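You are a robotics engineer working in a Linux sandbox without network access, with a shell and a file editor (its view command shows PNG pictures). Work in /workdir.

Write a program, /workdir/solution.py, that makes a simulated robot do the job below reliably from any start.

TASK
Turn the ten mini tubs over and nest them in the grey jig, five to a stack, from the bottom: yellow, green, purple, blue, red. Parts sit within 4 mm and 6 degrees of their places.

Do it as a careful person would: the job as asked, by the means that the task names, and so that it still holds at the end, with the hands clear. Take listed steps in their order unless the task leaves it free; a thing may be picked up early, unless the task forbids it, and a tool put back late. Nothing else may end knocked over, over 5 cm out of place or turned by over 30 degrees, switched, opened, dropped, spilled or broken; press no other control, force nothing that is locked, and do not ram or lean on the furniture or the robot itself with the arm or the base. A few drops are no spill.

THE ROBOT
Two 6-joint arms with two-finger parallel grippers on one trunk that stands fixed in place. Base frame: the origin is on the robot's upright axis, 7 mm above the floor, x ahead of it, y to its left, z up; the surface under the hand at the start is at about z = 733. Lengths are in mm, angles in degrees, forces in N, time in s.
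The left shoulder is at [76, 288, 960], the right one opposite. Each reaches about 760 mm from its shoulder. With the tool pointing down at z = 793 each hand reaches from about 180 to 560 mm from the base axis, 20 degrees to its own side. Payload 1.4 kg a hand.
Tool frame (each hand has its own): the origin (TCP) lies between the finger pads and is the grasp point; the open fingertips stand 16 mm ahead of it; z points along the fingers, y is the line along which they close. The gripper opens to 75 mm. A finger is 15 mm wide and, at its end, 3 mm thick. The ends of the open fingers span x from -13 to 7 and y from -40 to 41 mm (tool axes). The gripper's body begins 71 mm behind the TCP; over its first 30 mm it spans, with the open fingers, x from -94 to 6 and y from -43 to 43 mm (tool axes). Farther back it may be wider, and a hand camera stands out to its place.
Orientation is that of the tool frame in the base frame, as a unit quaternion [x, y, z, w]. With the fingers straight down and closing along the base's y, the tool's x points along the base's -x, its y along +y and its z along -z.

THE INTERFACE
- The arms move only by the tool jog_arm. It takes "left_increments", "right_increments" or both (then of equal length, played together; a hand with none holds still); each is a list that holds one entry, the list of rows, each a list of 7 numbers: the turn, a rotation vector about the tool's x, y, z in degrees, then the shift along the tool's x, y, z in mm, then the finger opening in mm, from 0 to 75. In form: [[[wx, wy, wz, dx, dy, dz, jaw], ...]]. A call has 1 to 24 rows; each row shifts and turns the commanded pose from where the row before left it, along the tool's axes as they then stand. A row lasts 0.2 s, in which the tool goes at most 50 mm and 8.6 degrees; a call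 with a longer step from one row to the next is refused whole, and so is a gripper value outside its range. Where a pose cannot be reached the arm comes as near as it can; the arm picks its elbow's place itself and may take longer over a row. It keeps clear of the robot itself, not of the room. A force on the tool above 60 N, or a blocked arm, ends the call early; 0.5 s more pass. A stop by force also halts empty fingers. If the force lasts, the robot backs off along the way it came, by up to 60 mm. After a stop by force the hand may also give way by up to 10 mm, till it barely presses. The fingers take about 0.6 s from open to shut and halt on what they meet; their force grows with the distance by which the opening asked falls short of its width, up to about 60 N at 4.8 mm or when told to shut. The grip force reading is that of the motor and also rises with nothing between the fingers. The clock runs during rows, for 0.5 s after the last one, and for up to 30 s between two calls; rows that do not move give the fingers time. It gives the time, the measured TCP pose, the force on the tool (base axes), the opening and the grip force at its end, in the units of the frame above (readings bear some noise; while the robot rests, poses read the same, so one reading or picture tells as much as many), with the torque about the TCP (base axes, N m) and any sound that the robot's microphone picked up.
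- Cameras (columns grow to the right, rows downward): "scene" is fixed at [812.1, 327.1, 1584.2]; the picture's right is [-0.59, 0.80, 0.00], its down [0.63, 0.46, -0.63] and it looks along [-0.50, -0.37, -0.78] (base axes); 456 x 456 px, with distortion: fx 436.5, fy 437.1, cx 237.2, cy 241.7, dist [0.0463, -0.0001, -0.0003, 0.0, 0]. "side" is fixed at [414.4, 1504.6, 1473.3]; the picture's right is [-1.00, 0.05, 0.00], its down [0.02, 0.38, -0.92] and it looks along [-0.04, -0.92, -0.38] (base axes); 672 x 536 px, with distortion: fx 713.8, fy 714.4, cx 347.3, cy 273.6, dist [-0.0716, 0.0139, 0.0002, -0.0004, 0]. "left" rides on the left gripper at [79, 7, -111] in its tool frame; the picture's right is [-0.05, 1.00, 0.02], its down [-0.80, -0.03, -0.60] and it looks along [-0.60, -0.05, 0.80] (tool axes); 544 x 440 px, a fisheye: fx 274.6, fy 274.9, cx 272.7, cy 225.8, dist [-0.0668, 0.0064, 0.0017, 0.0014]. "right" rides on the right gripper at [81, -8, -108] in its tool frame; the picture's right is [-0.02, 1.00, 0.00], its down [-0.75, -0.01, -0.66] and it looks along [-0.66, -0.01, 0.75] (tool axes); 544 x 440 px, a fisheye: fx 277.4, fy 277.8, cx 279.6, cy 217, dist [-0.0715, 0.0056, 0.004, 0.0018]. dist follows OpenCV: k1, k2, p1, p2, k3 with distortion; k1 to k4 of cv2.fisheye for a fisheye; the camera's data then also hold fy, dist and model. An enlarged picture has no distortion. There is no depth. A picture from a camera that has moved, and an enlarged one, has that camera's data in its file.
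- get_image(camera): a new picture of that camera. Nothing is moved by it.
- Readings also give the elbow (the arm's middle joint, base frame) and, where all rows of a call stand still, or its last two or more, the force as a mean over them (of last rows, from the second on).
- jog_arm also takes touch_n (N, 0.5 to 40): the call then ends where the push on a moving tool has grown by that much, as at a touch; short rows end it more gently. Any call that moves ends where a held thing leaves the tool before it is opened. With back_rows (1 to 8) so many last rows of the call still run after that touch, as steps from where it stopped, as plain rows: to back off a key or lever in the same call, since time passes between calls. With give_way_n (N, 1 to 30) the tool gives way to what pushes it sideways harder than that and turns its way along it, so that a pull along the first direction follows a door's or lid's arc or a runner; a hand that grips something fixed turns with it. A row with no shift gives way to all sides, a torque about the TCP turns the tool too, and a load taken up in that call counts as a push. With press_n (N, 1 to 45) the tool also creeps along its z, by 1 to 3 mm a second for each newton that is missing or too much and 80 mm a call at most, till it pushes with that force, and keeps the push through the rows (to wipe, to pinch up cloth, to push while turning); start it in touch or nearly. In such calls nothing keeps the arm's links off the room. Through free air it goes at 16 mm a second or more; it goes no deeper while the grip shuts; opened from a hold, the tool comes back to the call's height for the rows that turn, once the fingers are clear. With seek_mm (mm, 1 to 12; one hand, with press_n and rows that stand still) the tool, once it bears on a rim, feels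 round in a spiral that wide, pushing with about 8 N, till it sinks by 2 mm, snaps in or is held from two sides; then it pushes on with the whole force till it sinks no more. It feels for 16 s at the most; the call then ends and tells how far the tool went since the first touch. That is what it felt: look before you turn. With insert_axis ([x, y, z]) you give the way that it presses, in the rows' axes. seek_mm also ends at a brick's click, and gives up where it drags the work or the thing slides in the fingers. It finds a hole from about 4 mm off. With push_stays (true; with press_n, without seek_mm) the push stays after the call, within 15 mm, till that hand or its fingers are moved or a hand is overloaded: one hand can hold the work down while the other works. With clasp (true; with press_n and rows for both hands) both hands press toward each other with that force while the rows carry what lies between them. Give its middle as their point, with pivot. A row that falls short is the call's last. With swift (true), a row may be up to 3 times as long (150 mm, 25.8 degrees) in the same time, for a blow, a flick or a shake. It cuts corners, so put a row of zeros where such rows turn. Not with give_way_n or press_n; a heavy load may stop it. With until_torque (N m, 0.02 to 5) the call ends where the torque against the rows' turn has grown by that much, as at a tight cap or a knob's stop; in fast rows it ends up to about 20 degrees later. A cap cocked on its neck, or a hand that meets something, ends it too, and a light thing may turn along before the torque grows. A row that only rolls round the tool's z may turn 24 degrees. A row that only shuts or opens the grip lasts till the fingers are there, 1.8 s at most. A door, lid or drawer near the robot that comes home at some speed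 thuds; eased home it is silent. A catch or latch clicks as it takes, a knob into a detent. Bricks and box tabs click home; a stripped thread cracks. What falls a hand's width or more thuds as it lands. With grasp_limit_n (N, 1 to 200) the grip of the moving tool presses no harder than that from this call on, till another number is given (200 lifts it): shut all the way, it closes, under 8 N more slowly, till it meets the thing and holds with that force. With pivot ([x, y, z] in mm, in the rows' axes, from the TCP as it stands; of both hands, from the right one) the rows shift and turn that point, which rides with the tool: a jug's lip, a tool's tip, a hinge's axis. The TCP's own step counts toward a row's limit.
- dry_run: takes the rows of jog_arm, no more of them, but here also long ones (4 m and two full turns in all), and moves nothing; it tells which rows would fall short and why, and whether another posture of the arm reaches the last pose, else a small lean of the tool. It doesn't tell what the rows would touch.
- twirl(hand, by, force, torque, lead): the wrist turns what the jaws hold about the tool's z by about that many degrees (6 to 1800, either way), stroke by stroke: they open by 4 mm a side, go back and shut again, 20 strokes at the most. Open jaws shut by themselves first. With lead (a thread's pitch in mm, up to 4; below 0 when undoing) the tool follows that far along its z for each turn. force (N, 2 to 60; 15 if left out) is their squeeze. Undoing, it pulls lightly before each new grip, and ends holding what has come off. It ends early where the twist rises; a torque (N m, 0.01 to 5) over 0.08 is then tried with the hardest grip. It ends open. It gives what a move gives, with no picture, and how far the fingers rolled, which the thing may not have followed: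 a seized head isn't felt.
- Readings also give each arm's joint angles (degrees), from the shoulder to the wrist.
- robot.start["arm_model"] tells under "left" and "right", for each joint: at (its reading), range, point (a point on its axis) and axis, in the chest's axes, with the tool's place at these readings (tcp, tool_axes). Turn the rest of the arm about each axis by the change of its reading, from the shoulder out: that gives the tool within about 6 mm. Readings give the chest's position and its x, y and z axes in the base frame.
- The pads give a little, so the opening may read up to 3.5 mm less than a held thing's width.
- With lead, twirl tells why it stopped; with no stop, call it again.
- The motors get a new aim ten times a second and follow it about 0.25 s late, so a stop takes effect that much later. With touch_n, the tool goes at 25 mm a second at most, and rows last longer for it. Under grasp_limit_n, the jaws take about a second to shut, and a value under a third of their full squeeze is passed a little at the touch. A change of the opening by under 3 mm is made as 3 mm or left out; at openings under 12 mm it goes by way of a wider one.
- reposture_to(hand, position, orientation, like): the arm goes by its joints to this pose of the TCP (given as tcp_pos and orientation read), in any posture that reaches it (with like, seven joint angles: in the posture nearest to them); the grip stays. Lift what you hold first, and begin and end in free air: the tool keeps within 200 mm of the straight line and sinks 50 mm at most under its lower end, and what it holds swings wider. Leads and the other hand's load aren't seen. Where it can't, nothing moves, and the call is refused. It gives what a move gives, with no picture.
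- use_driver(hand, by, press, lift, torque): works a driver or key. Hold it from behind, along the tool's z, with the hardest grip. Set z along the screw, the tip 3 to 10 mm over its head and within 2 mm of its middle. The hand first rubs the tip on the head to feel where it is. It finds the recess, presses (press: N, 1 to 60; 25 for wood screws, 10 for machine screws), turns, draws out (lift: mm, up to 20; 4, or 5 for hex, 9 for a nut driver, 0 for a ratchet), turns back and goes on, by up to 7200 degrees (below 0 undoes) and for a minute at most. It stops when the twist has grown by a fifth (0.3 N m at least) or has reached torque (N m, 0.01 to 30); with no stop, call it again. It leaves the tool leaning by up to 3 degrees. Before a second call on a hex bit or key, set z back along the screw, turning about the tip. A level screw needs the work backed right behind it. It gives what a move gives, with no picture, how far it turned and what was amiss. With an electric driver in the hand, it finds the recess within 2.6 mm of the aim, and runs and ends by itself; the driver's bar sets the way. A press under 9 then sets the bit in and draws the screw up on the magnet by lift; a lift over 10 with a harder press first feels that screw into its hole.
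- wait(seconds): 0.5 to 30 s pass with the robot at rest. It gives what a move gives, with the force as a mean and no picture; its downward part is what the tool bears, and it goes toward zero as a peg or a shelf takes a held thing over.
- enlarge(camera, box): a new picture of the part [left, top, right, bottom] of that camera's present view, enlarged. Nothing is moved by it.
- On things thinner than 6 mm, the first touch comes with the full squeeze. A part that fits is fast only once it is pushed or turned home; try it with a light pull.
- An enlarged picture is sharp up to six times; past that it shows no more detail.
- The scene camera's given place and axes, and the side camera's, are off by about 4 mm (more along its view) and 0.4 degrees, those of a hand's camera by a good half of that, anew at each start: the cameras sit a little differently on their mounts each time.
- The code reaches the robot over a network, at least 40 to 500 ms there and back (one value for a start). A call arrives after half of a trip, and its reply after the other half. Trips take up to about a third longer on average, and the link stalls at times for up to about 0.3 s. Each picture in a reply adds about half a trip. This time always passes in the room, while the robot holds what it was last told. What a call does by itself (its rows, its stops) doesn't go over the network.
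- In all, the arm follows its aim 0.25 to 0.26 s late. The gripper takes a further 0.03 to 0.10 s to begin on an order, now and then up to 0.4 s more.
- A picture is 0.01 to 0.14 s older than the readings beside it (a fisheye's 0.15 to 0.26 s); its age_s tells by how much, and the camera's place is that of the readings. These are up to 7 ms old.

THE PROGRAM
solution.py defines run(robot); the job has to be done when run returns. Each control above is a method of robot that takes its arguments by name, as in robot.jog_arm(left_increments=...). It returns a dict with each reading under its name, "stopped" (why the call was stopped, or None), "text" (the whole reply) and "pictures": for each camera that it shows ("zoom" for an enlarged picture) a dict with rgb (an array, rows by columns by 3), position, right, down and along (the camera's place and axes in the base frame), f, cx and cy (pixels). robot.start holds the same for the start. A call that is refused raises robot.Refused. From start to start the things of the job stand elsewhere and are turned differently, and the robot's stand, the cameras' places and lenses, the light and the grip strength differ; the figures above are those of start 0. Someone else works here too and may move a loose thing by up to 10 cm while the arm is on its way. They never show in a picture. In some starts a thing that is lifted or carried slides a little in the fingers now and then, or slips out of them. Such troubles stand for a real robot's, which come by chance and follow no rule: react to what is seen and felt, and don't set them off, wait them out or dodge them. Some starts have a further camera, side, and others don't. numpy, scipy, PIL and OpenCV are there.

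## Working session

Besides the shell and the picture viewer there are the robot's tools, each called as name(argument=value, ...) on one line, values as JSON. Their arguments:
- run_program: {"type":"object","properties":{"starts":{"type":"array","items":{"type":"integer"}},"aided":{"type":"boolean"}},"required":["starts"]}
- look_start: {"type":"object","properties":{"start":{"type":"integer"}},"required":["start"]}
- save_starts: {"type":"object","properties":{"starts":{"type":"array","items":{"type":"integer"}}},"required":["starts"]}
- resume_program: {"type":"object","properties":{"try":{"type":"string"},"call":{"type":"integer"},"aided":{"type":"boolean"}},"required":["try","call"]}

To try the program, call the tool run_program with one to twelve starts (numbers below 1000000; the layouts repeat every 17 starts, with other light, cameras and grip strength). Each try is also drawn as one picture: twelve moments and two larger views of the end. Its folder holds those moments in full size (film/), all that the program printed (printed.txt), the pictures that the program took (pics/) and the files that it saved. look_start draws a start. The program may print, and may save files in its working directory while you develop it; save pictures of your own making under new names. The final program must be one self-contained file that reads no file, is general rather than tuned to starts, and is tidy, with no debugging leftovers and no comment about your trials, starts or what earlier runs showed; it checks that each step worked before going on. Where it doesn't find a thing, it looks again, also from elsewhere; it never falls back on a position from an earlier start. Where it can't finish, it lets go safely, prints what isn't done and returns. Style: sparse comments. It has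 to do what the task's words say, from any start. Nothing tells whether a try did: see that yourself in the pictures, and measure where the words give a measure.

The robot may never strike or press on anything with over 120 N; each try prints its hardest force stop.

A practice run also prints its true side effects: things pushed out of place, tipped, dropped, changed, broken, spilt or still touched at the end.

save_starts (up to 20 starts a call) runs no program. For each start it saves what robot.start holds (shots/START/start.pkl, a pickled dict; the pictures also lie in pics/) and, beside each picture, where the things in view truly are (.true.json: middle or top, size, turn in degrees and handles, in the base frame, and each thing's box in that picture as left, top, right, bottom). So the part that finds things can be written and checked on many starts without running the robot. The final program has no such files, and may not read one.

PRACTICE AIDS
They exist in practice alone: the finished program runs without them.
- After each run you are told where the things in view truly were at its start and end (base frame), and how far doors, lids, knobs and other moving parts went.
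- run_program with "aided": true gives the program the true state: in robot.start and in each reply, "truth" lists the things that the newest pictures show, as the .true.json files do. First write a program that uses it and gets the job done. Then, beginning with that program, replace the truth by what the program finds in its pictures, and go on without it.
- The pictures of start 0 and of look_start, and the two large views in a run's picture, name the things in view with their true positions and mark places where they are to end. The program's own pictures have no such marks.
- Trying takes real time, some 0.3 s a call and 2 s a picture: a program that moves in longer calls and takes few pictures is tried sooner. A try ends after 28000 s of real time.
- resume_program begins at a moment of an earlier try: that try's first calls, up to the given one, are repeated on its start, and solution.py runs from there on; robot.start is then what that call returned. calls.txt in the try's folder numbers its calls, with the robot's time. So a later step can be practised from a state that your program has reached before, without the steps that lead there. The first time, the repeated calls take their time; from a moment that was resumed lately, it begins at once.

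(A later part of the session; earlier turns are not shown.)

```bash
cd /workdir/dev && ls -la . src && wc -l src/* && cat src/00_head.py src/10_geom.py src/20_shape.py
```

```text
.:
total 108
drwxr-xr-x 3 agent agent 4096 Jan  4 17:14 .
drwxr-xr-x 7 agent agent 4096 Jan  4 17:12 ..
-rw-r--r-- 1 agent agent  885 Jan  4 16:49 base0.py
-rwxr-xr-x 1 agent agent  219 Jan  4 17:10 build.sh
-rw-r--r-- 1 agent agent  870 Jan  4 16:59 dv.py
-rw-r--r-- 1 agent agent 1253 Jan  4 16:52 kin0.py
-rw-r--r-- 1 agent agent  144 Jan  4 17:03 load.py
-rw-r--r-- 1 agent agent  630 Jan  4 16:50 mont.py
-rw-r--r-- 1 agent agent 1923 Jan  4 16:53 mot0.py
-rw-r--r-- 1 agent agent  831 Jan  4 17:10 ov.py
drwxr-xr-x 2 agent agent 4096 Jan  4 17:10 src
-rw-r--r-- 1 agent agent  541 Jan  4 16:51 t1.py
-rw-r--r-- 1 agent agent  882 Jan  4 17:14 t10.py
-rw-r--r-- 1 agent agent  896 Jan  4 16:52 t2.py
-rw-r--r-- 1 agent agent  239 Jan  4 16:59 t3.py
-rw-r--r-- 1 agent agent 1236 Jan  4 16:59 t4.py
-rw-r--r-- 1 agent agent 2159 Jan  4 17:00 t5.py
-rw-r--r-- 1 agent agent 1571 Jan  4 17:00 t6.py
-rw-r--r-- 1 agent agent 1499 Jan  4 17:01 t7.py
-rw-r--r-- 1 agent agent  673 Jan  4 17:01 t8.py
-rw-r--r-- 1 agent agent 1433 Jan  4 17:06 t9.py
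-rw-r--r-- 1 agent agent 2479 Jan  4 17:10 tail.py
-rw-r--r-- 1 agent agent  922 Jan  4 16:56 v_geom.py
-rw-r--r-- 1 agent agent 2751 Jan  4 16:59 v_shape.py
-rw-r--r-- 1 agent agent 8422 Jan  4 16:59 v_view.py

src:
total 60
drwxr-xr-x 2 agent agent  4096 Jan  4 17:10 .
drwxr-xr-x 3 agent agent  4096 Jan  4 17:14 ..
-rw-r--r-- 1 agent agent  1232 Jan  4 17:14 00_head.py
-rw-r--r-- 1 agent agent  1011 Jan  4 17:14 10_geom.py
-rw-r--r-- 1 agent agent  4102 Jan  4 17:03 20_shape.py
-rw-r--r-- 1 agent agent  8847 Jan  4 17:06 30_view.py
-rw-r--r-- 1 agent agent  3135 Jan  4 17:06 35_find.py
-rw-r--r-- 1 agent agent  7099 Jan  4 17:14 40_arm.py
-rw-r--r-- 1 agent agent 10354 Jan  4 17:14 50_job.py
   35 src/00_head.py
   46 src/10_geom.py
   84 src/20_shape.py
  175 src/30_view.py
   63 src/35_find.py
  148 src/40_arm.py
  205 src/50_job.py
  756 total
"""Turn ten mini tubs over and nest them in the jig.

One hand takes a tub by its base and holds it out; the other takes it by the rim and sets it in the
jig. Each step is guided and checked by fitting models of the tubs and the jig to the pictures.
"""

from collections import namedtuple
from itertools import product

import cv2
import numpy as np
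from scipy.ndimage import gaussian_filter1d, maximum_filter1d
from scipy.spatial import ConvexHull
from scipy.spatial.transform import Rotation

ORDER = ("yellow", "green", "purple", "blue", "red")
HUES = {"yellow": 128, "green": 208, "purple": -32, "blue": -96, "red": 28}

# Half sizes in mm at scale 1. A tub's frame is at its middle, x along it, z toward its opening.
TUB = np.array([65.0, 43.0, 28.0])
BASE = np.array([50.1, 28.7])
DRAFT = 0.177
PLATE = np.array([74.5, 113.5, 4.5])
POCKET_Y = 63.0
NEST_STEP = 8.0

TIP = 16.0
OPEN = 75.0
JOINTS = [0, 1, 3, 4, 5, 6]
SQUARE = np.array([0.0, 0, 90, 90, 90, 0])  # the posture in which all joint axes lie along the base's
TRAIL = np.array([0.35, 1.3, 1.0, 1.05, 1.0, 0.75])  # degrees by which friction keeps each joint behind its aim
TABLE_Z = 735.0
PIXEL_OFFSET = 0.5
TRIALS = np.random.default_rng(0).normal(size=(1500, 6))

inv, norm = np.linalg.inv, np.linalg.norm
UP = np.array([0.0, 0.0, 1.0])


def rot(degrees):
    return cv2.Rodrigues(np.radians(np.asarray(degrees, float)))[0]


def rotvec(R):
    return np.degrees(Rotation.from_matrix(R).as_rotvec())


def pose(R=np.eye(3), p=(0, 0, 0)):
    T = np.eye(4)
    T[:3, :3], T[:3, 3] = R, p
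    return T


def shift(x=0.0, y=0.0, z=0.0):
    return pose(p=(x, y, z))


def turn(x=0.0, y=0.0, z=0.0):
    return pose(rot([x, y, z]))


def hinge(point, degrees):
    R = rot(degrees)
    return pose(R, point - R @ point)


def apply(T, points):
    return np.asarray(points, float) @ T[:3, :3].T + T[:3, 3]


def unit(v):
    return v / (norm(v, axis=-1, keepdims=True) + 1e-12)


def gap(A, B):
    """Distance in mm and angle in degrees between two poses."""
    return norm(A[:3, 3] - B[:3, 3]), norm(rotvec(A[:3, :3].T @ B[:3, :3]))


def blend(A, B, share):
    return pose(A[:3, :3] @ rot(share * rotvec(A[:3, :3].T @ B[:3, :3])), A[:3, 3] + share * (B[:3, 3] - A[:3, 3]))


class Shape:
    """Convex solids, with points along their edges and the two face normals at each point."""

    def __init__(self, solids, lines=(), spacing=4.0):
        self.solids = [np.asarray(v, float) for v in solids]
        self.planes, edges = [], list(lines)
        for vertices in self.solids:
            hull = ConvexHull(vertices)
            self.planes.append(np.unique(hull.equations.round(4), axis=0))
            for i, j in ((i, j) for i, row in enumerate(hull.neighbors) for j in row if j > i):
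                n1, n2 = hull.equations[i, :3], hull.equations[j, :3]
                if n1 @ n2 < 0.9999:
                    a, b = vertices[np.intersect1d(hull.simplices[i], hull.simplices[j])]
                    edges.append((a, b, n1, n2))
        rows = []
        for a, b, n1, n2 in edges:
            count = max(1, round(norm(b - a) / spacing))
            for t in (np.arange(count) + 0.5) / count:
                rows.append(np.r_[a + t * (b - a), unit(b - a), n1, n2, norm(b - a) / count])
        rows = np.array(rows)
        self.points, self.tangents, self.n1, self.n2 = np.split(rows[:, :12], 4, axis=1)
        self.lengths = rows[:, 12]
        self.crease = (self.n1 * self.n2).sum(1) < 0.75

    def crossed(self, eye, points, end=1.0, margin=-0.3):
        """Which rays from the eye through the points meet a solid before `end` times their length."""
        hit = np.zeros(len(points), bool)
        for planes in self.planes:
            height = planes[:, :3] @ eye + planes[:, 3] - margin
            rate = (points - eye) @ planes[:, :3].T + 1e-9
            t = -height / rate
            enter = np.where(rate < 0, t, 0).max(1).clip(0)
            hit |= enter < np.minimum(np.where(rate > 0, t, np.inf).min(1), end)
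        return hit

    def edges_from(self, eye):
        """Indices of the edge points seen from the eye, and which of them lie on the outline."""
        front1 = ((eye - self.points) * self.n1).sum(1) > 0
        front2 = ((eye - self.points) * self.n2).sum(1) > 0
        seen = np.flatnonzero((front1 ^ front2) | (self.crease & front1))
        seen = seen[~self.crossed(eye, self.points[seen])]
        return seen, (front1 ^ front2)[seen] & ~self.crossed(eye, self.points[seen], np.inf)


def ring(a, b, radius, z):
    """Corner points of a rounded rectangle with half sides a and b."""
    points = []
    for k, (sx, sy) in enumerate(((1, 1), (-1, 1), (-1, -1), (1, -1))):
        for t in np.radians(90 * k + np.array([0, 30, 60, 90])):
            points.append([sx * (a - radius) + radius * np.cos(t), sy * (b - radius) + radius * np.sin(t), z])
    return np.array(points)


def box(x, y, z):
    return np.array([[i, j, k] for i in x for j in y for k in z], float)


def tub_shape(scale):
    a, b, h = TUB
    body = np.r_[ring(*BASE, 7.3, -h), ring(a - 4.3, b - 4.5, 7.4, h - 1)]
    rim = np.r_[ring(a, b, 12.8, h - 5.6), ring(a - 0.8, b - 0.8, 12, h)]
    mouth = ring(a - 5.7, b - 5.7, 7, h) * scale
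    lines = [(p, q, UP, UP * 1e-3) for p, q in zip(mouth, np.roll(mouth, -1, 0))]
    return Shape([body * scale, rim * scale], lines)


def jig_shape(scale):
    """The jig's frame is in the middle of the plate's top, x along the pockets."""
    a, b, thickness = PLATE
    section = ((0, 0), (1.3, 7.8), (4.7, 11.9), (11.7, 11.9), (11.7, 0))
    solids = [box((-a, a), (-b, b), (-thickness, 0))]
    for y, side in product((-POCKET_Y, POCKET_Y), (-1, 1)):
        solids.append([(end, y + side * (29.8 + u), z) for u, z in section for end in (-40.4, 40.4)])
        solids.append([(side * (51.6 + u), y + end, z) for u, z in section for end in (-18.7, 18.7)])
    return Shape([np.array(s) * scale for s in solids], spacing=6.0)


def finger_shape(opening):
    """Both fingers and the gripper's body, in the tool frame."""
    finger = [(x, y, TIP) for x in (-7, 7) for y in (0, 3)] + [(x, y, -60) for x in (-62, 7) for y in (0, 28)]
    fingers = [[(x, side * (opening / 2 + y), z) for x, y, z in finger] for side in (-1, 1)]
    return Shape(fingers + [box((-94, 7), (-45, 45), (-100, -60))], spacing=100)
```

```bash
cd /workdir/dev && cat src/30_view.py src/35_find.py
```

```text
class View:
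    """A picture with its camera model; `T` is the camera's pose in the frame that results are given in."""

    def __init__(self, picture, T=None):
        axes = np.column_stack([picture[k] for k in ("right", "down", "along")])
        self.T = pose(Rotation.from_matrix(axes).as_matrix(), picture["position"]) if T is None else T
        self.focal = np.array([picture["f"], picture.get("fy", picture["f"])])
        self.centre = np.array([picture["cx"], picture["cy"]]) - PIXEL_OFFSET
        self.dist = np.array(picture.get("dist", np.zeros(5)), float)
        self.fisheye = picture.get("model") == "fisheye"
        self.rgb = np.asarray(picture["rgb"])
        self.blockers = []
        r, g, b = cv2.split(cv2.GaussianBlur(self.rgb.astype(np.float32), (0, 0), 0.8))
        total = r + g + b + 40
        u, v = r - (g + b) / 2, 0.866 * (g - b)
        self.chroma = np.hypot(u, v)
        self.saturation = self.chroma / (np.maximum(np.maximum(r, g), b) + 8)
        # The hue circle is stretched from red to yellow, where tubs and wood have to be told apart.
        self.hue = np.interp(np.degrees(np.arctan2(v, u)), (-180, -5, 65, 180), (-120, 0, 160, 240)).astype(np.float32)
        self.light = total - 40
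        tint = 18 * np.clip(3 * self.saturation - 0.4, 0, 1) * self.chroma / (self.chroma + 12)
        angle = np.radians(self.hue)
        self.channels = [np.log(total) * 22, u / total * 45, v / total * 45, tint * np.cos(angle), tint * np.sin(angle)]
        lit = np.ones(total.shape, np.uint8)
        if self.fisheye:
            lit[:] = 0
            cv2.fillConvexPoly(lit, cv2.convexHull(cv2.findNonZero((self.light > 30).astype(np.uint8))), 1)
        self.valid = cv2.erode(lit, np.ones((7, 7), np.uint8), borderValue=0).astype(np.float32)

    def project(self, points):
        p = (np.asarray(points, float) - self.T[:3, 3]) @ self.T[:3, :3]
        k = self.dist
        if self.fisheye:
            r = norm(p[..., :2], axis=-1, keepdims=True) + 1e-9
            t = np.minimum(np.arctan2(r, p[..., 2:]), 1.5)
            xy = p[..., :2] / r * t * (1 + k[0] * t**2 + k[1] * t**4 + k[2] * t**6 + k[3] * t**8)
        else:
            xy = p[..., :2] / np.maximum(p[..., 2:], 1)
            r2 = np.minimum((xy**2).sum(-1, keepdims=True), 1.5)
            xy = xy * (1 + k[0] * r2 + k[1] * r2**2)
        return xy * self.focal + self.centre

    def shows(self, point, beyond=0):
        pixel = self.project(point)
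        return bool(np.all((pixel > -beyond) & (pixel < np.array(self.valid.shape[::-1]) + beyond)))

    def likeness(self, hue):
        """How much each pixel looks like plastic of this hue; None stands for grey."""
        if hue is None:
            return np.clip((0.36 - self.saturation) / 0.12, 0, 1)
        width = 16 + 200 / (self.chroma + 1)
        return np.exp(-((hue_gap(self.hue, hue) / width) ** 2)) * np.clip((self.saturation - 0.2) / 0.15, 0, 1)


def hue_gap(a, b):
    return np.abs((a - b + 180) % 360 - 180)


def sample(image, pixels):
    pixels = np.asarray(pixels, np.float32)
    flat = pixels.reshape(len(pixels), -1, 2)
    return cv2.remap(image.astype(np.float32, copy=False), flat, None, cv2.INTER_LINEAR).reshape(pixels.shape[:-1])


class Edges:
    """The picture's edges that lie across the edges of a shape at pose T."""

    def __init__(self, view, shape, T, like, reach):
        eye = view.T[:3, 3]
        seen, outline = shape.edges_from(apply(inv(T), eye))
        whole = shape.lengths[seen].sum() + 1e-9
        points = apply(T, shape.points[seen])
        pixels = view.project(points)
        keep = np.ones(len(seen), bool)
        if len(seen):
            keep &= sample(view.valid, pixels) > 0.99
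        for other, place, margin in view.blockers:
            keep &= ~other.crossed(apply(inv(place), eye), apply(inv(place), points), margin=margin)
        seen, outline, points, pixels = seen[keep], outline[keep], points[keep], pixels[keep]
        self.cover = shape.lengths[seen].sum() / whole
        self.count = len(seen)
        if self.count < 12:
            return
        local = shape.points[seen]
        flow = np.stack([view.project(points + 0.1 * axis) - pixels for axis in T[:3, :3].T], 1) / 0.1
        along = np.einsum("nk,nkj->nj", shape.tangents[seen], flow)
        self.weight = np.minimum(norm(along, axis=1) * shape.lengths[seen] / 5, 1)
        along = unit(along)
        across = along[:, ::-1] * [1, -1]
        slope = np.einsum("nkj,nj->nk", flow, across)
        outward = np.where((slope * (shape.n1 + shape.n2)[seen]).sum(1, keepdims=True) < 0, -1, 1)
        across, slope = across * outward, slope * outward
        self.jacobian = np.c_[slope, np.radians(np.cross(local, slope))]
        self.fine = np.hypot(0.6, 0.35 * np.median(norm(slope, axis=1)))
        self.radius = int(np.clip(np.percentile(norm(self.jacobian * reach, axis=1), 80), 4 * self.fine, 90))
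        steps = np.arange(-self.radius - 3, self.radius + 4)
        grid = pixels[:, None] + steps[:, None] * across[:, None]
        wide = grid[:, :, None] + np.array([-1.5, 0, 1.5])[:, None] * along[:, None, None]
        profiles = np.stack([sample(c, wide).mean(2) for c in view.channels])
        change = norm(profiles[:, :, 2:] - profiles[:, :, :-2], axis=0)
        before, here, after = change[:, 1:-3], change[:, 2:-2], change[:, 3:-1]
        peak = (here > before) & (here >= after) & (sample(view.valid, grid)[:, 3:-3] > 0.99)
        self.offsets = steps[3:-3] + peak * 0.5 * (before - after) / np.minimum(before - 2 * here + after, -1e-6)
        self.strength = peak * here**3 / (here**3 + 2.5**3)
        colour = sample(like, wide).mean(2)
        inside, outside = colour[:, :-6], colour[:, 6:]
        self.quality = self.strength * np.where(
            outline[:, None],
            (0.25 + 0.75 * inside) * (0.4 + 0.6 * np.clip(1.5 * (inside - outside), 0, 1)),
            0.15 + 0.55 * np.maximum(inside, outside),
        )
        self.pixels, self.across, self.outline, self.seen = pixels, across, outline, seen

    def nearness(self, step, sigma):
        return np.exp(-0.5 * ((self.offsets - (self.jacobian @ step)[:, None]) / sigma) ** 2)

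    def support(self, values):
        near = self.nearness(np.zeros(6), 1.3 * self.fine)
        return self.weight @ (values * near).max(1) / self.weight.sum()

    def guesses(self, spread, count):
        """The best few of many trial steps, each unlike the others."""
        trials = TRIALS * spread
        blur = max(1.0, self.radius / 12)
        field = gaussian_filter1d(maximum_filter1d(self.quality, 2 * int(blur) + 1, axis=1), blur, axis=1)
        moves = trials @ self.jacobian.T
        columns = np.clip(moves.round().astype(int) + self.radius, 0, 2 * self.radius)
        scores = field[np.arange(self.count), columns] @ self.weight
        chosen = []
        for _ in range(count):
            best = scores.argmax()
            chosen.append(trials[best])
            scores[np.abs(moves - moves[best]).mean(1) < 1.5 * blur] = -1
        return chosen

    def solve(self, drift, spread, sigmas):
        """The pose step that best lays the shape's edges on the picture's."""
        step, prior = np.zeros(6), 1 / spread**2
        for sigma in sigmas:
            pull = self.quality * self.nearness(step, sigma)
            total = pull.sum(1)
            aim = (pull * self.offsets).sum(1) / (total + 1e-9)
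            weighted = self.jacobian.T * (self.weight * total / (total + 0.25) / (2 * sigma**2))
            step = np.linalg.solve(weighted @ self.jacobian + np.diag(prior), weighted @ aim - prior * drift)
        return step


Fit = namedtuple("Fit", "T score edges cover")


def fit(view, shape, start, spread, hue, guesses=4):
    """Pose of a shape near `start`; spread gives its doubt along and about its own axes."""
    spread = np.maximum(np.array(spread, float), 0.01)
    like = view.likeness(hue)
    best = Fit(start, 0.0, 0.0, 0.0)
    first = Edges(view, shape, start, like, 2.2 * spread)
    if first.count < 12:
        return best
    for step in first.guesses(spread, guesses) + [np.zeros(6)]:
        T = start
        for share in (0.8, 0.4, 0.15, 0.0, 0.0):
            T = T @ pose(rot(step[3:]), step[:3])
            edges = Edges(view, shape, T, like, share * spread)
            if edges.count < 12:
                break
            moved = inv(start) @ T
            drift = np.r_[moved[:3, 3], rotvec(moved[:3, :3])]
            step = edges.solve(drift, spread, np.geomspace(edges.radius / 2.5, max(edges.radius / 8, edges.fine), 6))
        else:
            score = edges.support(edges.quality) * np.exp(-0.004 * ((drift / spread) ** 2).sum())
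            if score > best.score:
                best = Fit(T, score, edges.support(edges.strength), edges.cover)
    return best


def edge_maps(view):
    """For twelve directions, how near each pixel is to an edge that runs that way."""
    dy, dx = np.gradient(np.stack(view.channels), axis=(1, 2))
    slopes = [norm(dx * np.cos(a) + dy * np.sin(a), axis=0) for a in np.radians(np.arange(12, dtype=np.float32) * 15)]
    maps = []
    for k in range(12):
        edge = np.maximum(slopes[(k + 6) % 12] - slopes[k], 0) ** 2 * view.valid
        maps.append(cv2.blur(cv2.dilate(edge / (edge + 1.0), np.ones((5, 5) if view.fisheye else (3, 3))), (3, 3)))
    return np.array(maps)


def search(view, shape, stances, area, count, grey=False):
    """Likely poses of a shape that rests in one of these stances within area (x0, x1, y0, y1)."""
    cell = 72
    maps = edge_maps(view)
    paint = view.likeness(None) if grey else np.exp(3j * np.radians(view.hue)) * (1 - view.likeness(None))
    limit = np.array(view.valid.shape[::-1]) - 1
    slides = np.array(list(product(np.arange(-cell / 2, cell / 2, 4), repeat=2)))
    found = []
    for x, y in product(np.arange(area[0] + cell / 2, area[1], cell), np.arange(area[2] + cell / 2, area[3], cell)):
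        if not view.shows((x, y, stances[0][2, 3]), 25):
            continue
        for stance in stances:
            T = shift(x, y) @ stance
            seen, outline = shape.edges_from(apply(inv(T), view.T[:3, 3]))
            points = apply(T, shape.points[seen[::3]])
            pixels = view.project(points)
            along = view.project(points + shape.tangents[seen[::3]] @ T[:3, :3].T) - pixels
            bins = np.round(np.degrees(np.arctan2(along[:, 1], along[:, 0])) / 15).astype(int) % 12
            flow = np.stack([view.project(points + d) - pixels for d in np.eye(3)[:2]])
            moved = pixels + np.tensordot(slides, flow, 1)
            inner = 0.7 * moved[:, ::3] + 0.3 * moved.mean(1, keepdims=True)
            moved, inner = (np.clip(p + 0.5, 0, limit).astype(int) for p in (moved, inner))
            weight = norm(along, axis=1)
            scores = maps[bins, moved[..., 1], moved[..., 0]] @ weight / weight.sum()
            scores *= np.abs(paint[inner[..., 1], inner[..., 0]].mean(1)) ** 3
            found.append((scores.max(), shift(*slides[scores.argmax()]) @ T))
    chosen = []
    for _, T in sorted(found, key=lambda item: -item[0]):
        if all(gap(T, other)[0] > 30 or T[:3, 2] @ other[:3, 2] < 0.5 for other in chosen):
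            chosen.append(T)
            if len(chosen) == count:
                break
    return chosen


def inner_hue(view, shape, T):
    """The hue within a shape's outline, and the share of its pixels that have it."""
    mask = np.zeros(view.valid.shape, np.uint8)
    corners = view.project(apply(T, shape.solids[0] * 0.85))
    cv2.fillConvexPoly(mask, cv2.convexHull(corners.round().astype(np.int32)), 1)
    inside = (mask > 0) & (view.valid > 0)
    coloured = inside & (view.saturation > 0.3)
    if coloured.sum() < 20:
        return 0.0, 0.0
    hue = np.median(view.hue[coloured])
    return hue, view.likeness(hue)[inside].mean()


def colour_of(hue):
    return min(HUES, key=lambda name: hue_gap(hue, HUES[name]))
```

```bash
cd /workdir/dev && cat src/40_arm.py
```

```text
class Trouble(Exception):
    """A step did not work."""


class Arm:
    """One arm: a turning base, three parallel hinges and a wrist whose last two axes meet."""

    def __init__(self, name, start):
        self.name, self.side = name, 1 if name == "left" else -1
        model = start["arm_model"][name]
        at, self.limits, points, axes = (np.array(model[key])[JOINTS] for key in ("at", "range", "point", "axis"))
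        T = pose(np.array(start["chest axes"]).T, start["chest position"])
        self.points, self.axes = np.zeros((6, 3)), np.zeros((6, 3))
        for k, axis in enumerate(unit(axes)):
            self.points[k], self.axes[k] = apply(T, points[k]), (T[:3, :3] @ axis).round()
            T = T @ hinge(points[k], axis * (SQUARE[k] - at[k]))
        self.points[:, 1] = self.points[0, 1]
        self.end = pose((T[:3, :3] @ np.array(model["tool_axes"]).T).round(), apply(T, model["tcp"]))
        self.wrist = np.r_[self.points[5, :2], self.points[4, 2]]
        self.read(start)
        self.mount = inv(self.tool) @ View(start["pictures"][name]).T
        self.aim, self.heading, self.jaw = self.q, np.zeros(6), OPEN
        self.load = None

    def read(self, reply):
        turned = Rotation.from_quat(reply[self.name + "_orientation"]).as_matrix()
        self.locate(pose(turned, reply[self.name + "_tcp_pos"]))
        self.opening = reply[self.name + "_opening"]

    def locate(self, tool):
        self.tool, self.q = tool, self.solve(tool)

    def forward(self, q):
        T = np.eye(4)
        for angle, point, axis in zip(q - SQUARE, self.points, self.axes):
            T = T @ hinge(point, axis * angle)
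        return T @ self.end

    def solve(self, tool):
        """Joint angles for a tool pose, whatever the joints' ranges; the arm is straight if it is too far."""
        foot, shoulder, elbow, forearm_end = self.points[:4]
        wrist = apply(tool @ inv(self.end), self.wrist) - foot
        swivel = np.degrees(np.arctan2(wrist[1], wrist[0]))
        back = rot([0, 0, -swivel])
        R = back @ tool[:3, :3] @ self.end[:3, :3].T
        pitch, lean, roll = np.degrees(np.arctan2([R[0, 2], -R[1, 2], R[1, 0]], [R[2, 2], norm(R[1, :2]), R[1, 1]]))
        target = back @ wrist + foot - shoulder - rot([0, pitch, 0]) @ (self.wrist - forearm_end)
        target, upper, fore = (complex(v[2], v[0]) for v in (target, elbow - shoulder, forearm_end - elbow))
        bend = np.arccos(np.clip((abs(target) ** 2 - abs(upper) ** 2 - abs(fore) ** 2) / abs(2 * upper * fore), -1, 1))
        second = bend - np.angle(fore / upper)
        first, second = np.degrees([np.angle(target / (upper + fore * np.exp(1j * second))), second])
        third = (pitch - first - second + 270) % 360 - 270
        return SQUARE + self.axes.sum(1) * [swivel, first, second, third, lean, roll]

    def inverse(self, tool):
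        q = self.solve(tool)
        if self.slack(q) < 0:
            raise Trouble(f"a pose is out of the {self.name} hand's reach")
        return q

    def slack(self, q):
        return min(np.min(q - self.limits[:, 0]), np.min(self.limits[:, 1] - q), (q[2] - 18) / 2) - 2.5

    def ease(self, *poses):
        """Degrees left to the nearest joint end at these poses; negative if one is out of reach."""
        return min(self.slack(self.solve(T)) for T in poses)

    def line(self, goal, start=None):
        """Joint path along a straight line of the tool."""
        start = self.tool if start is None else start
        distance, angle = gap(start, goal)
        shares = np.linspace(0, 1, int(max(distance / 10, angle / 3)) + 2)
        return [self.solve(start)] + [self.inverse(blend(start, goal, share)) for share in shares[1:]]

    def swing(self, goal, start=None):
        """Joint path on which all joints turn evenly."""
        return list(np.linspace(self.q if start is None else self.solve(start), self.inverse(goal), 16))

    def rows(self, path, speed):
        """Rows for a joint path; each joint is aimed ahead of it by as much as it trails."""
        path = np.array(path)
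        poses = [self.forward(q) for q in path]
        costs = [max(d / speed, a / 7, 1e-6) for d, a in map(gap, poses, poses[1:])]
        marks = np.r_[0, np.cumsum(costs)]
        count = int(marks[-1]) + (3 if marks[-1] > 1 else 1)
        pace = np.minimum(np.minimum(np.arange(1, count + 1), np.arange(count, 0, -1)), 3)
        lead, last, rows = self.aim - self.q, self.q, []
        for mark in np.cumsum(pace) / pace.sum() * marks[-1]:
            q = np.array([np.interp(mark, marks, angles) for angles in path.T])
            heading = np.clip(self.heading + (q - last) / 0.08, -1, 1)
            lead = lead + 0.85 * TRAIL * (heading - self.heading)
            lead += (TRAIL * heading - lead) * np.minimum(np.abs(q - last) / 30, 1)
            aim = np.clip(q + lead, self.limits[:, 0] + 0.5, self.limits[:, 1] - 0.5)
            rows += steps(self.forward(self.aim), self.forward(aim), self.jaw)
            self.aim, self.heading, last = aim, heading, q
        return rows


def steps(A, B, jaw):
    distance, angle = gap(A, B)
    count = int(max(distance / 49, angle / 8.4)) + 1
    moves = [inv(blend(A, B, k / count)) @ blend(A, B, (k + 1) / count) for k in range(count)]
    return [np.r_[rotvec(T[:3, :3]), T[:3, 3], jaw].tolist() for T in moves]


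class Rig:
    """Both arms and the cameras."""

    def __init__(self, robot):
        self.robot = robot
        self.arms = [Arm(name, robot.start) for name in ("left", "right")]

    def other(self, arm):
        return self.arms[arm is self.arms[0]]

    def jog(self, rows, **options):
        reply = self.robot.jog_arm(**{arm.name + "_increments": [part] for arm, part in rows.items()}, **options)
        for arm in self.arms:
            arm.read(reply)
        if reply["stopped"] or "out of reach" in reply["text"]:
            for arm in rows:
                arm.aim, arm.heading = arm.q, np.zeros(6)
            raise Trouble(f"a move ended early: {reply['stopped'] or 'out of reach'}")

    def follow(self, paths, speed=36.0, rest=3):
        rows = {arm: arm.rows(path, speed) for arm, path in paths.items()}
        count = max(map(len, rows.values())) + rest
        for arm, part in rows.items():
            part += [[0.0] * 6 + [arm.jaw]] * (count - len(part))
        for first in range(0, count, 24):
            self.jog({arm: part[first : first + 24] for arm, part in rows.items()})

    def go(self, arm, goal, speed=14.0, within=None):
        """Go straight to a pose, and make up for what is left beyond `within` mm."""
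        for _ in range(3):
            self.follow({arm: arm.line(goal)}, speed)
            distance, angle = gap(arm.tool, goal)
            if within is None or max(distance, angle) < within:
                return

    def grip(self, arm, opening, force=None):
        arm.jaw = float(opening)
        self.jog({arm: [[0.0] * 6 + [arm.jaw]] * 3}, **({"grasp_limit_n": force} if force else {}))

    def look(self, camera):
        return View(self.robot.get_image(camera=camera)["pictures"][camera])
```

```bash
cd /workdir/dev && cat src/50_job.py tail.py build.sh ov.py load.py t10.py; cat dv.py
```

```text
DOWN = turn(y=180)
SHELF = Shape([box((-80, 165), (-428, 428), (800, 862))], spacing=500)


class Tub:
    def __init__(self, T, hue, score):
        self.T, self.hue, self.score, self.colour = T, hue, score, colour_of(hue)
        self.in_hand = None


class Job(Rig):
    def __init__(self, robot):
        super().__init__(robot)
        self.table, self.jig, self.loose = TABLE_Z, None, []
        self.stacks = {1: [], -1: []}
        self.set_scale(1.0)

    def set_scale(self, scale):
        self.scale, self.half = scale, TUB * scale
        self.tub_shape, self.jig_shape = tub_shape(scale), jig_shape(scale)

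    def seat(self, pocket, level):
        """A nested tub's pose in the jig's frame."""
        return shift(0, pocket * POCKET_Y * self.scale, self.half[2] + level * NEST_STEP * self.scale)

    def hand_view(self, arm):
        view = self.look(arm.name)
        arm.tool = view.T @ inv(arm.mount)
        view.blockers = [(finger_shape(arm.opening), arm.tool, 2.0), (SHELF, np.eye(4), 0.0)]
        return view

    def survey(self):
        views = [View(self.robot.start["pictures"]["scene"])]
        self.follow({arm: arm.swing(self.park(arm)) for arm in self.arms})
        views.append(self.look("scene"))
        area = (150, 800, -650, 650)
        v = views[1]
        stances = lambda: [shift(z=self.table + self.half[2]) @ turn(z=a) @ turn(x=180) for a in range(0, 180, 10)]
        eye, scales = v.T[:3, 3], []
        for T in search(v, self.tub_shape, stances(), area, 5):
            hue, _ = inner_hue(v, self.tub_shape, T)
            F = max((fit(v, self.tub_shape, pose(T[:3, :3], eye + (T[:3, 3] - eye) * k), [8, 8, 8, .5, .5, 4], hue, 1) for k in (0.94, 0.97, 1, 1.03, 1.06)), key=lambda F: F.score)
            scales.append((eye[2] - T[2, 3]) / (eye[2] - F.T[2, 3]))
        self.set_scale(np.median(scales))
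        found, jigs = [], []
        for v in views:
            for T in search(v, self.tub_shape, stances(), area, 16):
                hue, _ = inner_hue(v, self.tub_shape, T)
                F = fit(v, self.tub_shape, T, [4, 4, 2, .5, .5, 4], hue, 1)
                if F.edges > 0.5:
                    found.append(Tub(F.T, hue, F.score))
            for T in search(v, self.jig_shape, [shift(z=self.table + 4.5) @ turn(z=a) for a in range(-90, 90, 6)], (250, 700, -300, 300), 2, True):
                jigs.append(fit(v, self.jig_shape, T, [4, 4, 1, .1, .1, 3], None, 2))
        self.jig = max(jigs, key=lambda F: F.score).T
        for tub in sorted(found, key=lambda t: -t.score):
            if all(gap(tub.T, o.T)[0] > 60 for o in self.loose):
                self.loose.append(tub)
        note("scale", self.scale, "jig", self.jig, *[x for t in self.loose for x in ("\n   ", t.colour, t.T[:3, 3])])

    def park(self, arm):
        return shift(340, 400 * arm.side, 1000) @ turn(y=-25) @ DOWN

    def base_grasp(self, along, pitch):
        """Tool pose in a tub's frame for a grip across its base."""
        return shift(along, 0, 17 - self.half[2]) @ turn(y=-pitch) @ shift(z=-TIP)

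    def rim_grasp(self, wall, along, pitch):
        """Tool pose in a tub's frame for a pinch of one long wall."""
        tips = shift(along, wall * (self.half[1] - 6), self.half[2] - RIM_DEPTH)
        return tips @ turn(x=180 - wall * RIM_LEAN) @ turn(y=-pitch) @ shift(z=-TIP)

    def clear(self, arm, tool):
        camera = apply(tool, arm.mount[:3, 3])
        return camera[0] > 200 or camera[2] > 895 or abs(camera[1]) > 460

    def plan_pick(self, tub):
        plans = []
        for arm, flip, (pitch, along) in product(self.arms, (0, 180), ((-10, -10), (0, -10), (10, 0), (20, 0), (30, 15), (38, 25), (46, 30))):
            place = tub.T @ turn(z=flip)
            grasp = self.base_grasp(along, pitch)
            if self.clear(arm, place @ grasp):
                ease = arm.ease(place @ grasp, shift(z=80) @ place @ grasp)
                if ease > 2:
                    plans.append((min(ease, 25) - 0.4 * abs(pitch - 12) + arm.side * (place[1, 3] - self.jig[1, 3]) / 10 - 10 * place[0, 0], arm, place, grasp))
        if not plans:
            raise Trouble("out of reach")
        return max(plans, key=lambda plan: plan[0])[1:]

    def travel(self, arm, goal):
        """Joint path to a pose by way of the free space near the shoulder, above everything on the table."""
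        def drawn_in(T):
            out = T[:2, 3] - arm.points[0, :2]
            inward = -unit(out) * max(0, norm(out) - 440)
            return shift(*inward, max(0, self.table + 190 - T[2, 3])) @ T
        first, last = drawn_in(arm.tool), drawn_in(goal)
        return arm.line(first) + arm.swing(last, first) + arm.line(goal, last)

    def pick(self, tub):
        arm, place, grasp = self.plan_pick(tub)
        other = self.other(arm)
        self.follow({other: self.travel(other, self.park(other))}, rest=0)
        arm.jaw = OPEN
        self.follow({arm: self.travel(arm, shift(z=80) @ place @ grasp)})
        F = fit(self.hand_view(arm), self.tub_shape, place, [12, 12, 8, 4, 4, 5], tub.hue, 8)
        self.go(arm, F.T @ shift(z=-28) @ grasp, within=2)
        F = fit(self.hand_view(arm), self.tub_shape, F.T, [4, 4, 3, 2, 2, 2], tub.hue)
        self.go(arm, F.T @ grasp, 8, within=2)
        self.grip(arm, 0, 15)
        F = fit(self.hand_view(arm), self.tub_shape, F.T, [4, 4, 3, 2, 2, 2], tub.hue)
        tub.in_hand, arm.load = inv(arm.tool) @ F.T, tub
        note("picked", arm.opening, grasp @ tub.in_hand)
        self.follow({arm: arm.line(shift(z=70) @ arm.tool)}, 20, rest=0)
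        return arm

    def plan_place(self, arm):
        plans = []
        level = min(map(len, self.stacks.values()))
        for pocket, wall, (pitch, along) in product((1, -1), (1, -1), ((10, 0), (20, 0), (25, 20), (32, 32), (40, 36))):
            if len(self.stacks[pocket]) == level:
                grasp = self.rim_grasp(wall, along, pitch)
                goal = self.jig @ self.seat(pocket, level) @ turn(z=180) @ grasp
                ease = arm.ease(goal, shift(z=90) @ goal)
                if ease > 2:
                    plans.append((min(ease, 25) - 0.4 * abs(pitch - 18) + 20 * arm.side * pocket - 3 * wall * arm.side, pocket, grasp))
        return max(plans, key=lambda plan: plan[0])[1:]

    def hand_over(self, giver):
        taker, tub = self.other(giver), giver.load
        pocket, grasp = self.plan_place(taker)
        plans = []
        for x, y, z, yaw in product((320, 370), (-30, 30), (980, 1040), (-24, -12, 0, 12, 24)):
            place = shift(x, y, z) @ turn(z=yaw) @ turn(x=-90 * giver.side) @ DOWN
            give = inv(tub.in_hand)
            ease = min(giver.ease(place @ give, place @ shift(z=-50) @ give), taker.ease(place @ grasp, place @ shift(z=70) @ grasp))
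            plans.append((ease, place))
        ease, place = max(plans, key=lambda plan: plan[0])
        note("handover", ease, place)
        self.follow({giver: self.travel(giver, place @ inv(tub.in_hand))})
        F = fit(self.hand_view(giver), self.tub_shape, giver.tool @ tub.in_hand, [3, 2, 3, 3, 4, 2], tub.hue)
        note("slid", inv(tub.in_hand) @ inv(giver.tool) @ F.T)
        tub.in_hand = inv(giver.tool) @ F.T
        taker.jaw = 40.0
        self.follow({taker: taker.swing(place @ shift(z=70) @ grasp)})
        F = fit(self.hand_view(taker), self.tub_shape, F.T, [12, 12, 12, 5, 5, 5], tub.hue, 8)
        self.go(taker, F.T @ shift(z=26) @ grasp, within=2)
        F = fit(self.hand_view(taker), self.tub_shape, F.T, [4, 4, 4, 2, 2, 2], tub.hue)
        self.go(taker, F.T @ grasp, 8, within=1.5)
        F = fit(self.hand_view(taker), self.tub_shape, F.T, [4, 4, 4, 2, 2, 2], tub.hue)
        note("before pinch", grasp @ inv(taker.tool) @ F.T)
        self.grip(taker, 0, 15)
        F = fit(self.hand_view(taker), self.tub_shape, F.T, [4, 4, 4, 4, 2, 2], tub.hue)
        note("pinched", taker.opening, grasp @ inv(taker.tool) @ F.T)
        self.grip(giver, OPEN)
        giver.load, taker.load = None, tub
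        away = giver.tool @ tub.in_hand @ shift(z=-40) @ inv(tub.in_hand)
        self.follow({giver: giver.line(away) + giver.swing(self.park(giver), away)}, rest=0)
        F = fit(self.hand_view(taker), self.tub_shape, F.T, [4, 4, 4, 6, 3, 3], tub.hue)
        tub.in_hand = inv(taker.tool) @ F.T
        note("taken", taker.opening, grasp @ tub.in_hand)
        return taker, pocket

    def stack_blockers(self, jig):
        return [(self.tub_shape, jig @ self.seat(pocket, level), 2.0) for pocket, stack in self.stacks.items() for level in range(len(stack))]

    def place(self, arm, pocket):
        tub, level = arm.load, len(self.stacks[pocket])
        seat = self.seat(pocket, level) @ turn(z=180)
        entry = 2 * self.half[2] - NEST_STEP if level else 12
        jig = self.jig
        self.follow({arm: self.travel(arm, jig @ shift(z=entry + 35) @ seat @ inv(tub.in_hand))})
        spread = [12, 12, 8, 4, 4, 4]
        release = RIM_DEPTH + 4 - NEST_STEP if level else 1.5
        for height in (entry + 6, entry + 4, release, None):
            view = self.hand_view(arm)
            F = fit(view, self.tub_shape, arm.tool @ tub.in_hand, [3, 3, 3, 4, 3, 3], tub.hue)
            tub.in_hand = inv(arm.tool) @ F.T
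            view.blockers += [(self.tub_shape, F.T, 2.0)] + self.stack_blockers(jig)
            jig = fit(view, self.jig_shape, jig, spread, None, 8).T
            note("over seat", inv(jig @ seat) @ F.T)
            spread = [4, 4, 3, 1.5, 1.5, 1.5]
            if height is not None:
                self.go(arm, jig @ shift(z=height) @ seat @ inv(tub.in_hand), 8, within=1.5 if height > release else None)
        self.grip(arm, 24)
        arm.load = None
        self.go(arm, shift(z=60) @ arm.tool)
        view = self.hand_view(arm)
        F = fit(view, self.tub_shape, jig @ seat, [5, 5, 6, 4, 4, 3], tub.hue, 8)
        self.stacks[pocket].append(tub)
        view.blockers += self.stack_blockers(jig)
        jig = fit(view, self.jig_shape, jig, spread, None, 8).T
        note("RESULT", level, inv(jig @ seat) @ F.T)


RIM_DEPTH, RIM_LEAN = 15.0, 10.0


def run(robot):
    job = Job(robot)
    job.survey()
    for colour in ORDER[:3]:
        for tub in [t for t in job.loose if t.colour == colour][:2]:
            note("=====", colour)
            job.place(*job.hand_over(job.pick(tub)))


# ---- development only ----
import pickle as _pk, os as _os, sys as _sys, traceback as _tb
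_log = open("log.txt", "w"); _rec = []; _state = {"t": 0}
def _fmt(x):
    if isinstance(x, np.ndarray) and x.shape == (4, 4): return f"{np.round(x[:3,3],1).tolist()}{np.round(rotvec(x[:3,:3]),1).tolist()}".replace(",", "")
    if isinstance(x, np.ndarray): return str(np.round(x, 1).tolist()).replace(",", "")
    if isinstance(x, (float, np.floating)): return f"{x:.3g}" if abs(x) < 1 else f"{x:.4g}"
    return str(x)
def note(*a):
    print(f"{len(_rec):3d} t{_state['t']:.0f}", *map(_fmt, a), file=_log, flush=True)
class _Spy:
    def __init__(s, robot): s._r = robot; s.start = robot.start; s.Refused = robot.Refused
    def __getattr__(s, name):
        def call(**k):
            r = getattr(s._r, name)(**k); _rec.append((name, k, r)); _state["t"] = r.get("t", _state["t"])
            x = [l for l in r["text"].split("\n") if not l.startswith(("left_", "right_", "chest", "t:", "taken", "every row")) and "joints allow" not in l and "of its own" not in l]
            if x or r["stopped"]: note("!!", name, r["stopped"], str(x)[:400])
            return r
        return call
_fit = fit; _fits = []
def fit(view, shape, start, spread, hue, guesses=4, **k):
    F = _fit(view, shape, start, spread, hue, guesses, **k)
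    if guesses > 2:
        fr = _sys._getframe(1)
        kind = "tub" if len(shape.solids) == 2 else "jig"
        note("     fit", fr.f_code.co_name, kind, F.score, F.edges, F.cover, inv(start) @ F.T)
        def px(T):
            eye = view.T[:3, 3]; seen, _ = shape.edges_from(apply(inv(T), eye)); P = apply(T, shape.points[seen]); keep = np.ones(len(P), bool)
            for o, pl, m in view.blockers: keep &= ~o.crossed(apply(inv(pl), eye), apply(inv(pl), P), margin=m)
            return view.project(P[keep]).astype(np.float32)
        _fits.append(dict(call=getattr(view, "_call", 0), who=fr.f_code.co_name, kind=kind, start=start, spread=spread, hue=hue, T=F.T, score=F[1:], px=px(F.T), px0=px(start)))
    return F
_vinit = View.__init__
def _vi(s, *a, **k): _vinit(s, *a, **k); s._call = len(_rec)
View.__init__ = _vi
_run = run
def run(robot):
    try: _run(_Spy(robot))
    except Exception: print(_tb.format_exc()[-900:]); note(_tb.format_exc())
    finally:
        for _, _, r in _rec:
            for p in r["pictures"].values(): p.pop("rgb", None)
        _pk.dump(dict(start=robot.start, rec=_rec, fits=_fits), open("rec.pkl", "wb"))
#!/bin/bash
cd /workdir/dev
if [ "$1" = final ]; then cat src/*.py > ../solution.py; else cat src/*.py $2 tail.py > ../solution.py; fi
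python3 -m py_compile ../solution.py && wc -l ../solution.py; rm -rf ../__pycache__
import sys,pickle,glob,numpy as np,cv2
from PIL import Image
from mont import mont
d=glob.glob(f'/workdir/runs/{sys.argv[1]}')[0];R=pickle.load(open(d+'/rec.pkl','rb'));k=float(sys.argv[2]);ims=[]
for c in map(int,sys.argv[3:]):
    im=np.array(Image.open(sorted(glob.glob(f'{d}/pics/{c:03d}_*.png'))[0]).convert('RGB'))
    if im.shape[0]==440: im=im[:350]
    im=cv2.resize((255*(im/255)**0.75).astype(np.uint8),None,fx=k,fy=k,interpolation=cv2.INTER_CUBIC)
    for f in R['fits']:
        if f['call']==c:
            for x,y in np.round((f['px']+.5)*k-.5).astype(int):
                if 0<=x<im.shape[1] and 0<=y<im.shape[0]: im[y:y+1+(k>1.2),x:x+1+(k>1.2)]=(255,255,255) if f['kind']=='tub' else (0,255,255)
    cv2.putText(im,str(c),(5,20),0,0.6,(255,255,0),2);ims.append(im)
mont(ims,cols=max(1,int(1700/ims[0].shape[1])))
import glob
for f in sorted(glob.glob('/workdir/dev/src/*.py')): exec(compile(open(f).read(),f,'exec'))
exec(open('/workdir/dev/dv.py').read())
exec(open('load.py').read())
class R: start=pickle.load(open('../shots/1/start.pkl','rb'))
j=Job(R);L,Rt=j.arms
rng=np.random.default_rng(0)
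for a in j.arms:
    print(a.q,R.start[a.name+'_joint angles'],max(np.abs(a.solve(a.forward(q))-q).max() for q in rng.uniform([-60,0,30,-80,10,-110],[60,60,140,80,170,110],(200,6))))
for pa,pb in ((-10,10),(0,20),(20,20),(38,20),(46,40),(0,40)):
  print('pitch',pa,pb)
  give=j.base_grasp(0,pa);grasp=j.rim_grasp(1,0,pb)
  for z in (940,980,1020,1060,1100):
    o=[]
    for x in (300,350,400,450,500):
        best=max((min(L.ease(p@give,p@shift(z=-40)@give),Rt.ease(p@grasp,p@shift(z=70)@grasp)),y,yaw,tilt) for y,yaw,tilt in product((-30,0,30),range(-30,31,10),(-10,0,10)) for p in [shift(x,y,z)@turn(z=yaw)@turn(x=-90+tilt)@DOWN])
        o.append('%3.0f(%3d,%3d,%3d)'%best)
    print('  ',z,*o)
print((turn(x=-90)@DOWN@grasp).round(2))
import pickle,json,time,glob,sys
from collections import namedtuple
from mont import mont
def draw(view,shape,T,im=None,col=(0,255,255),k=1):
    if im is None: im=cv2.resize(view.rgb,None,fx=k,fy=k,interpolation=cv2.INTER_CUBIC)
    eye=view.T[:3,3]
    seen,out=shape.edges_from(apply(inv(T),eye))
    P=apply(T,shape.points[seen])
    keep=np.ones(len(P),bool)
    for o,pl,m in view.blockers: keep&=~o.crossed(apply(inv(pl),eye),apply(inv(pl),P),margin=m)
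    for p in view.project(P[keep]):
        x,y=np.round((p+0.5)*k-0.5).astype(int)
        if 0<=x<im.shape[1]-1 and 0<=y<im.shape[0]-1: im[y:y+1+(k>1),x:x+1+(k>1)]=col
    return im
def tcp(r,h): return pose(Rotation.from_quat(r[h+'_orientation']).as_matrix(),r[h+'_tcp_pos'])
def show(T): return f'{T[:3,3].round(1)} {rotvec(T[:3,:3]).round(1)}'
np.set_printoptions(precision=2,suppress=True,linewidth=200)
```

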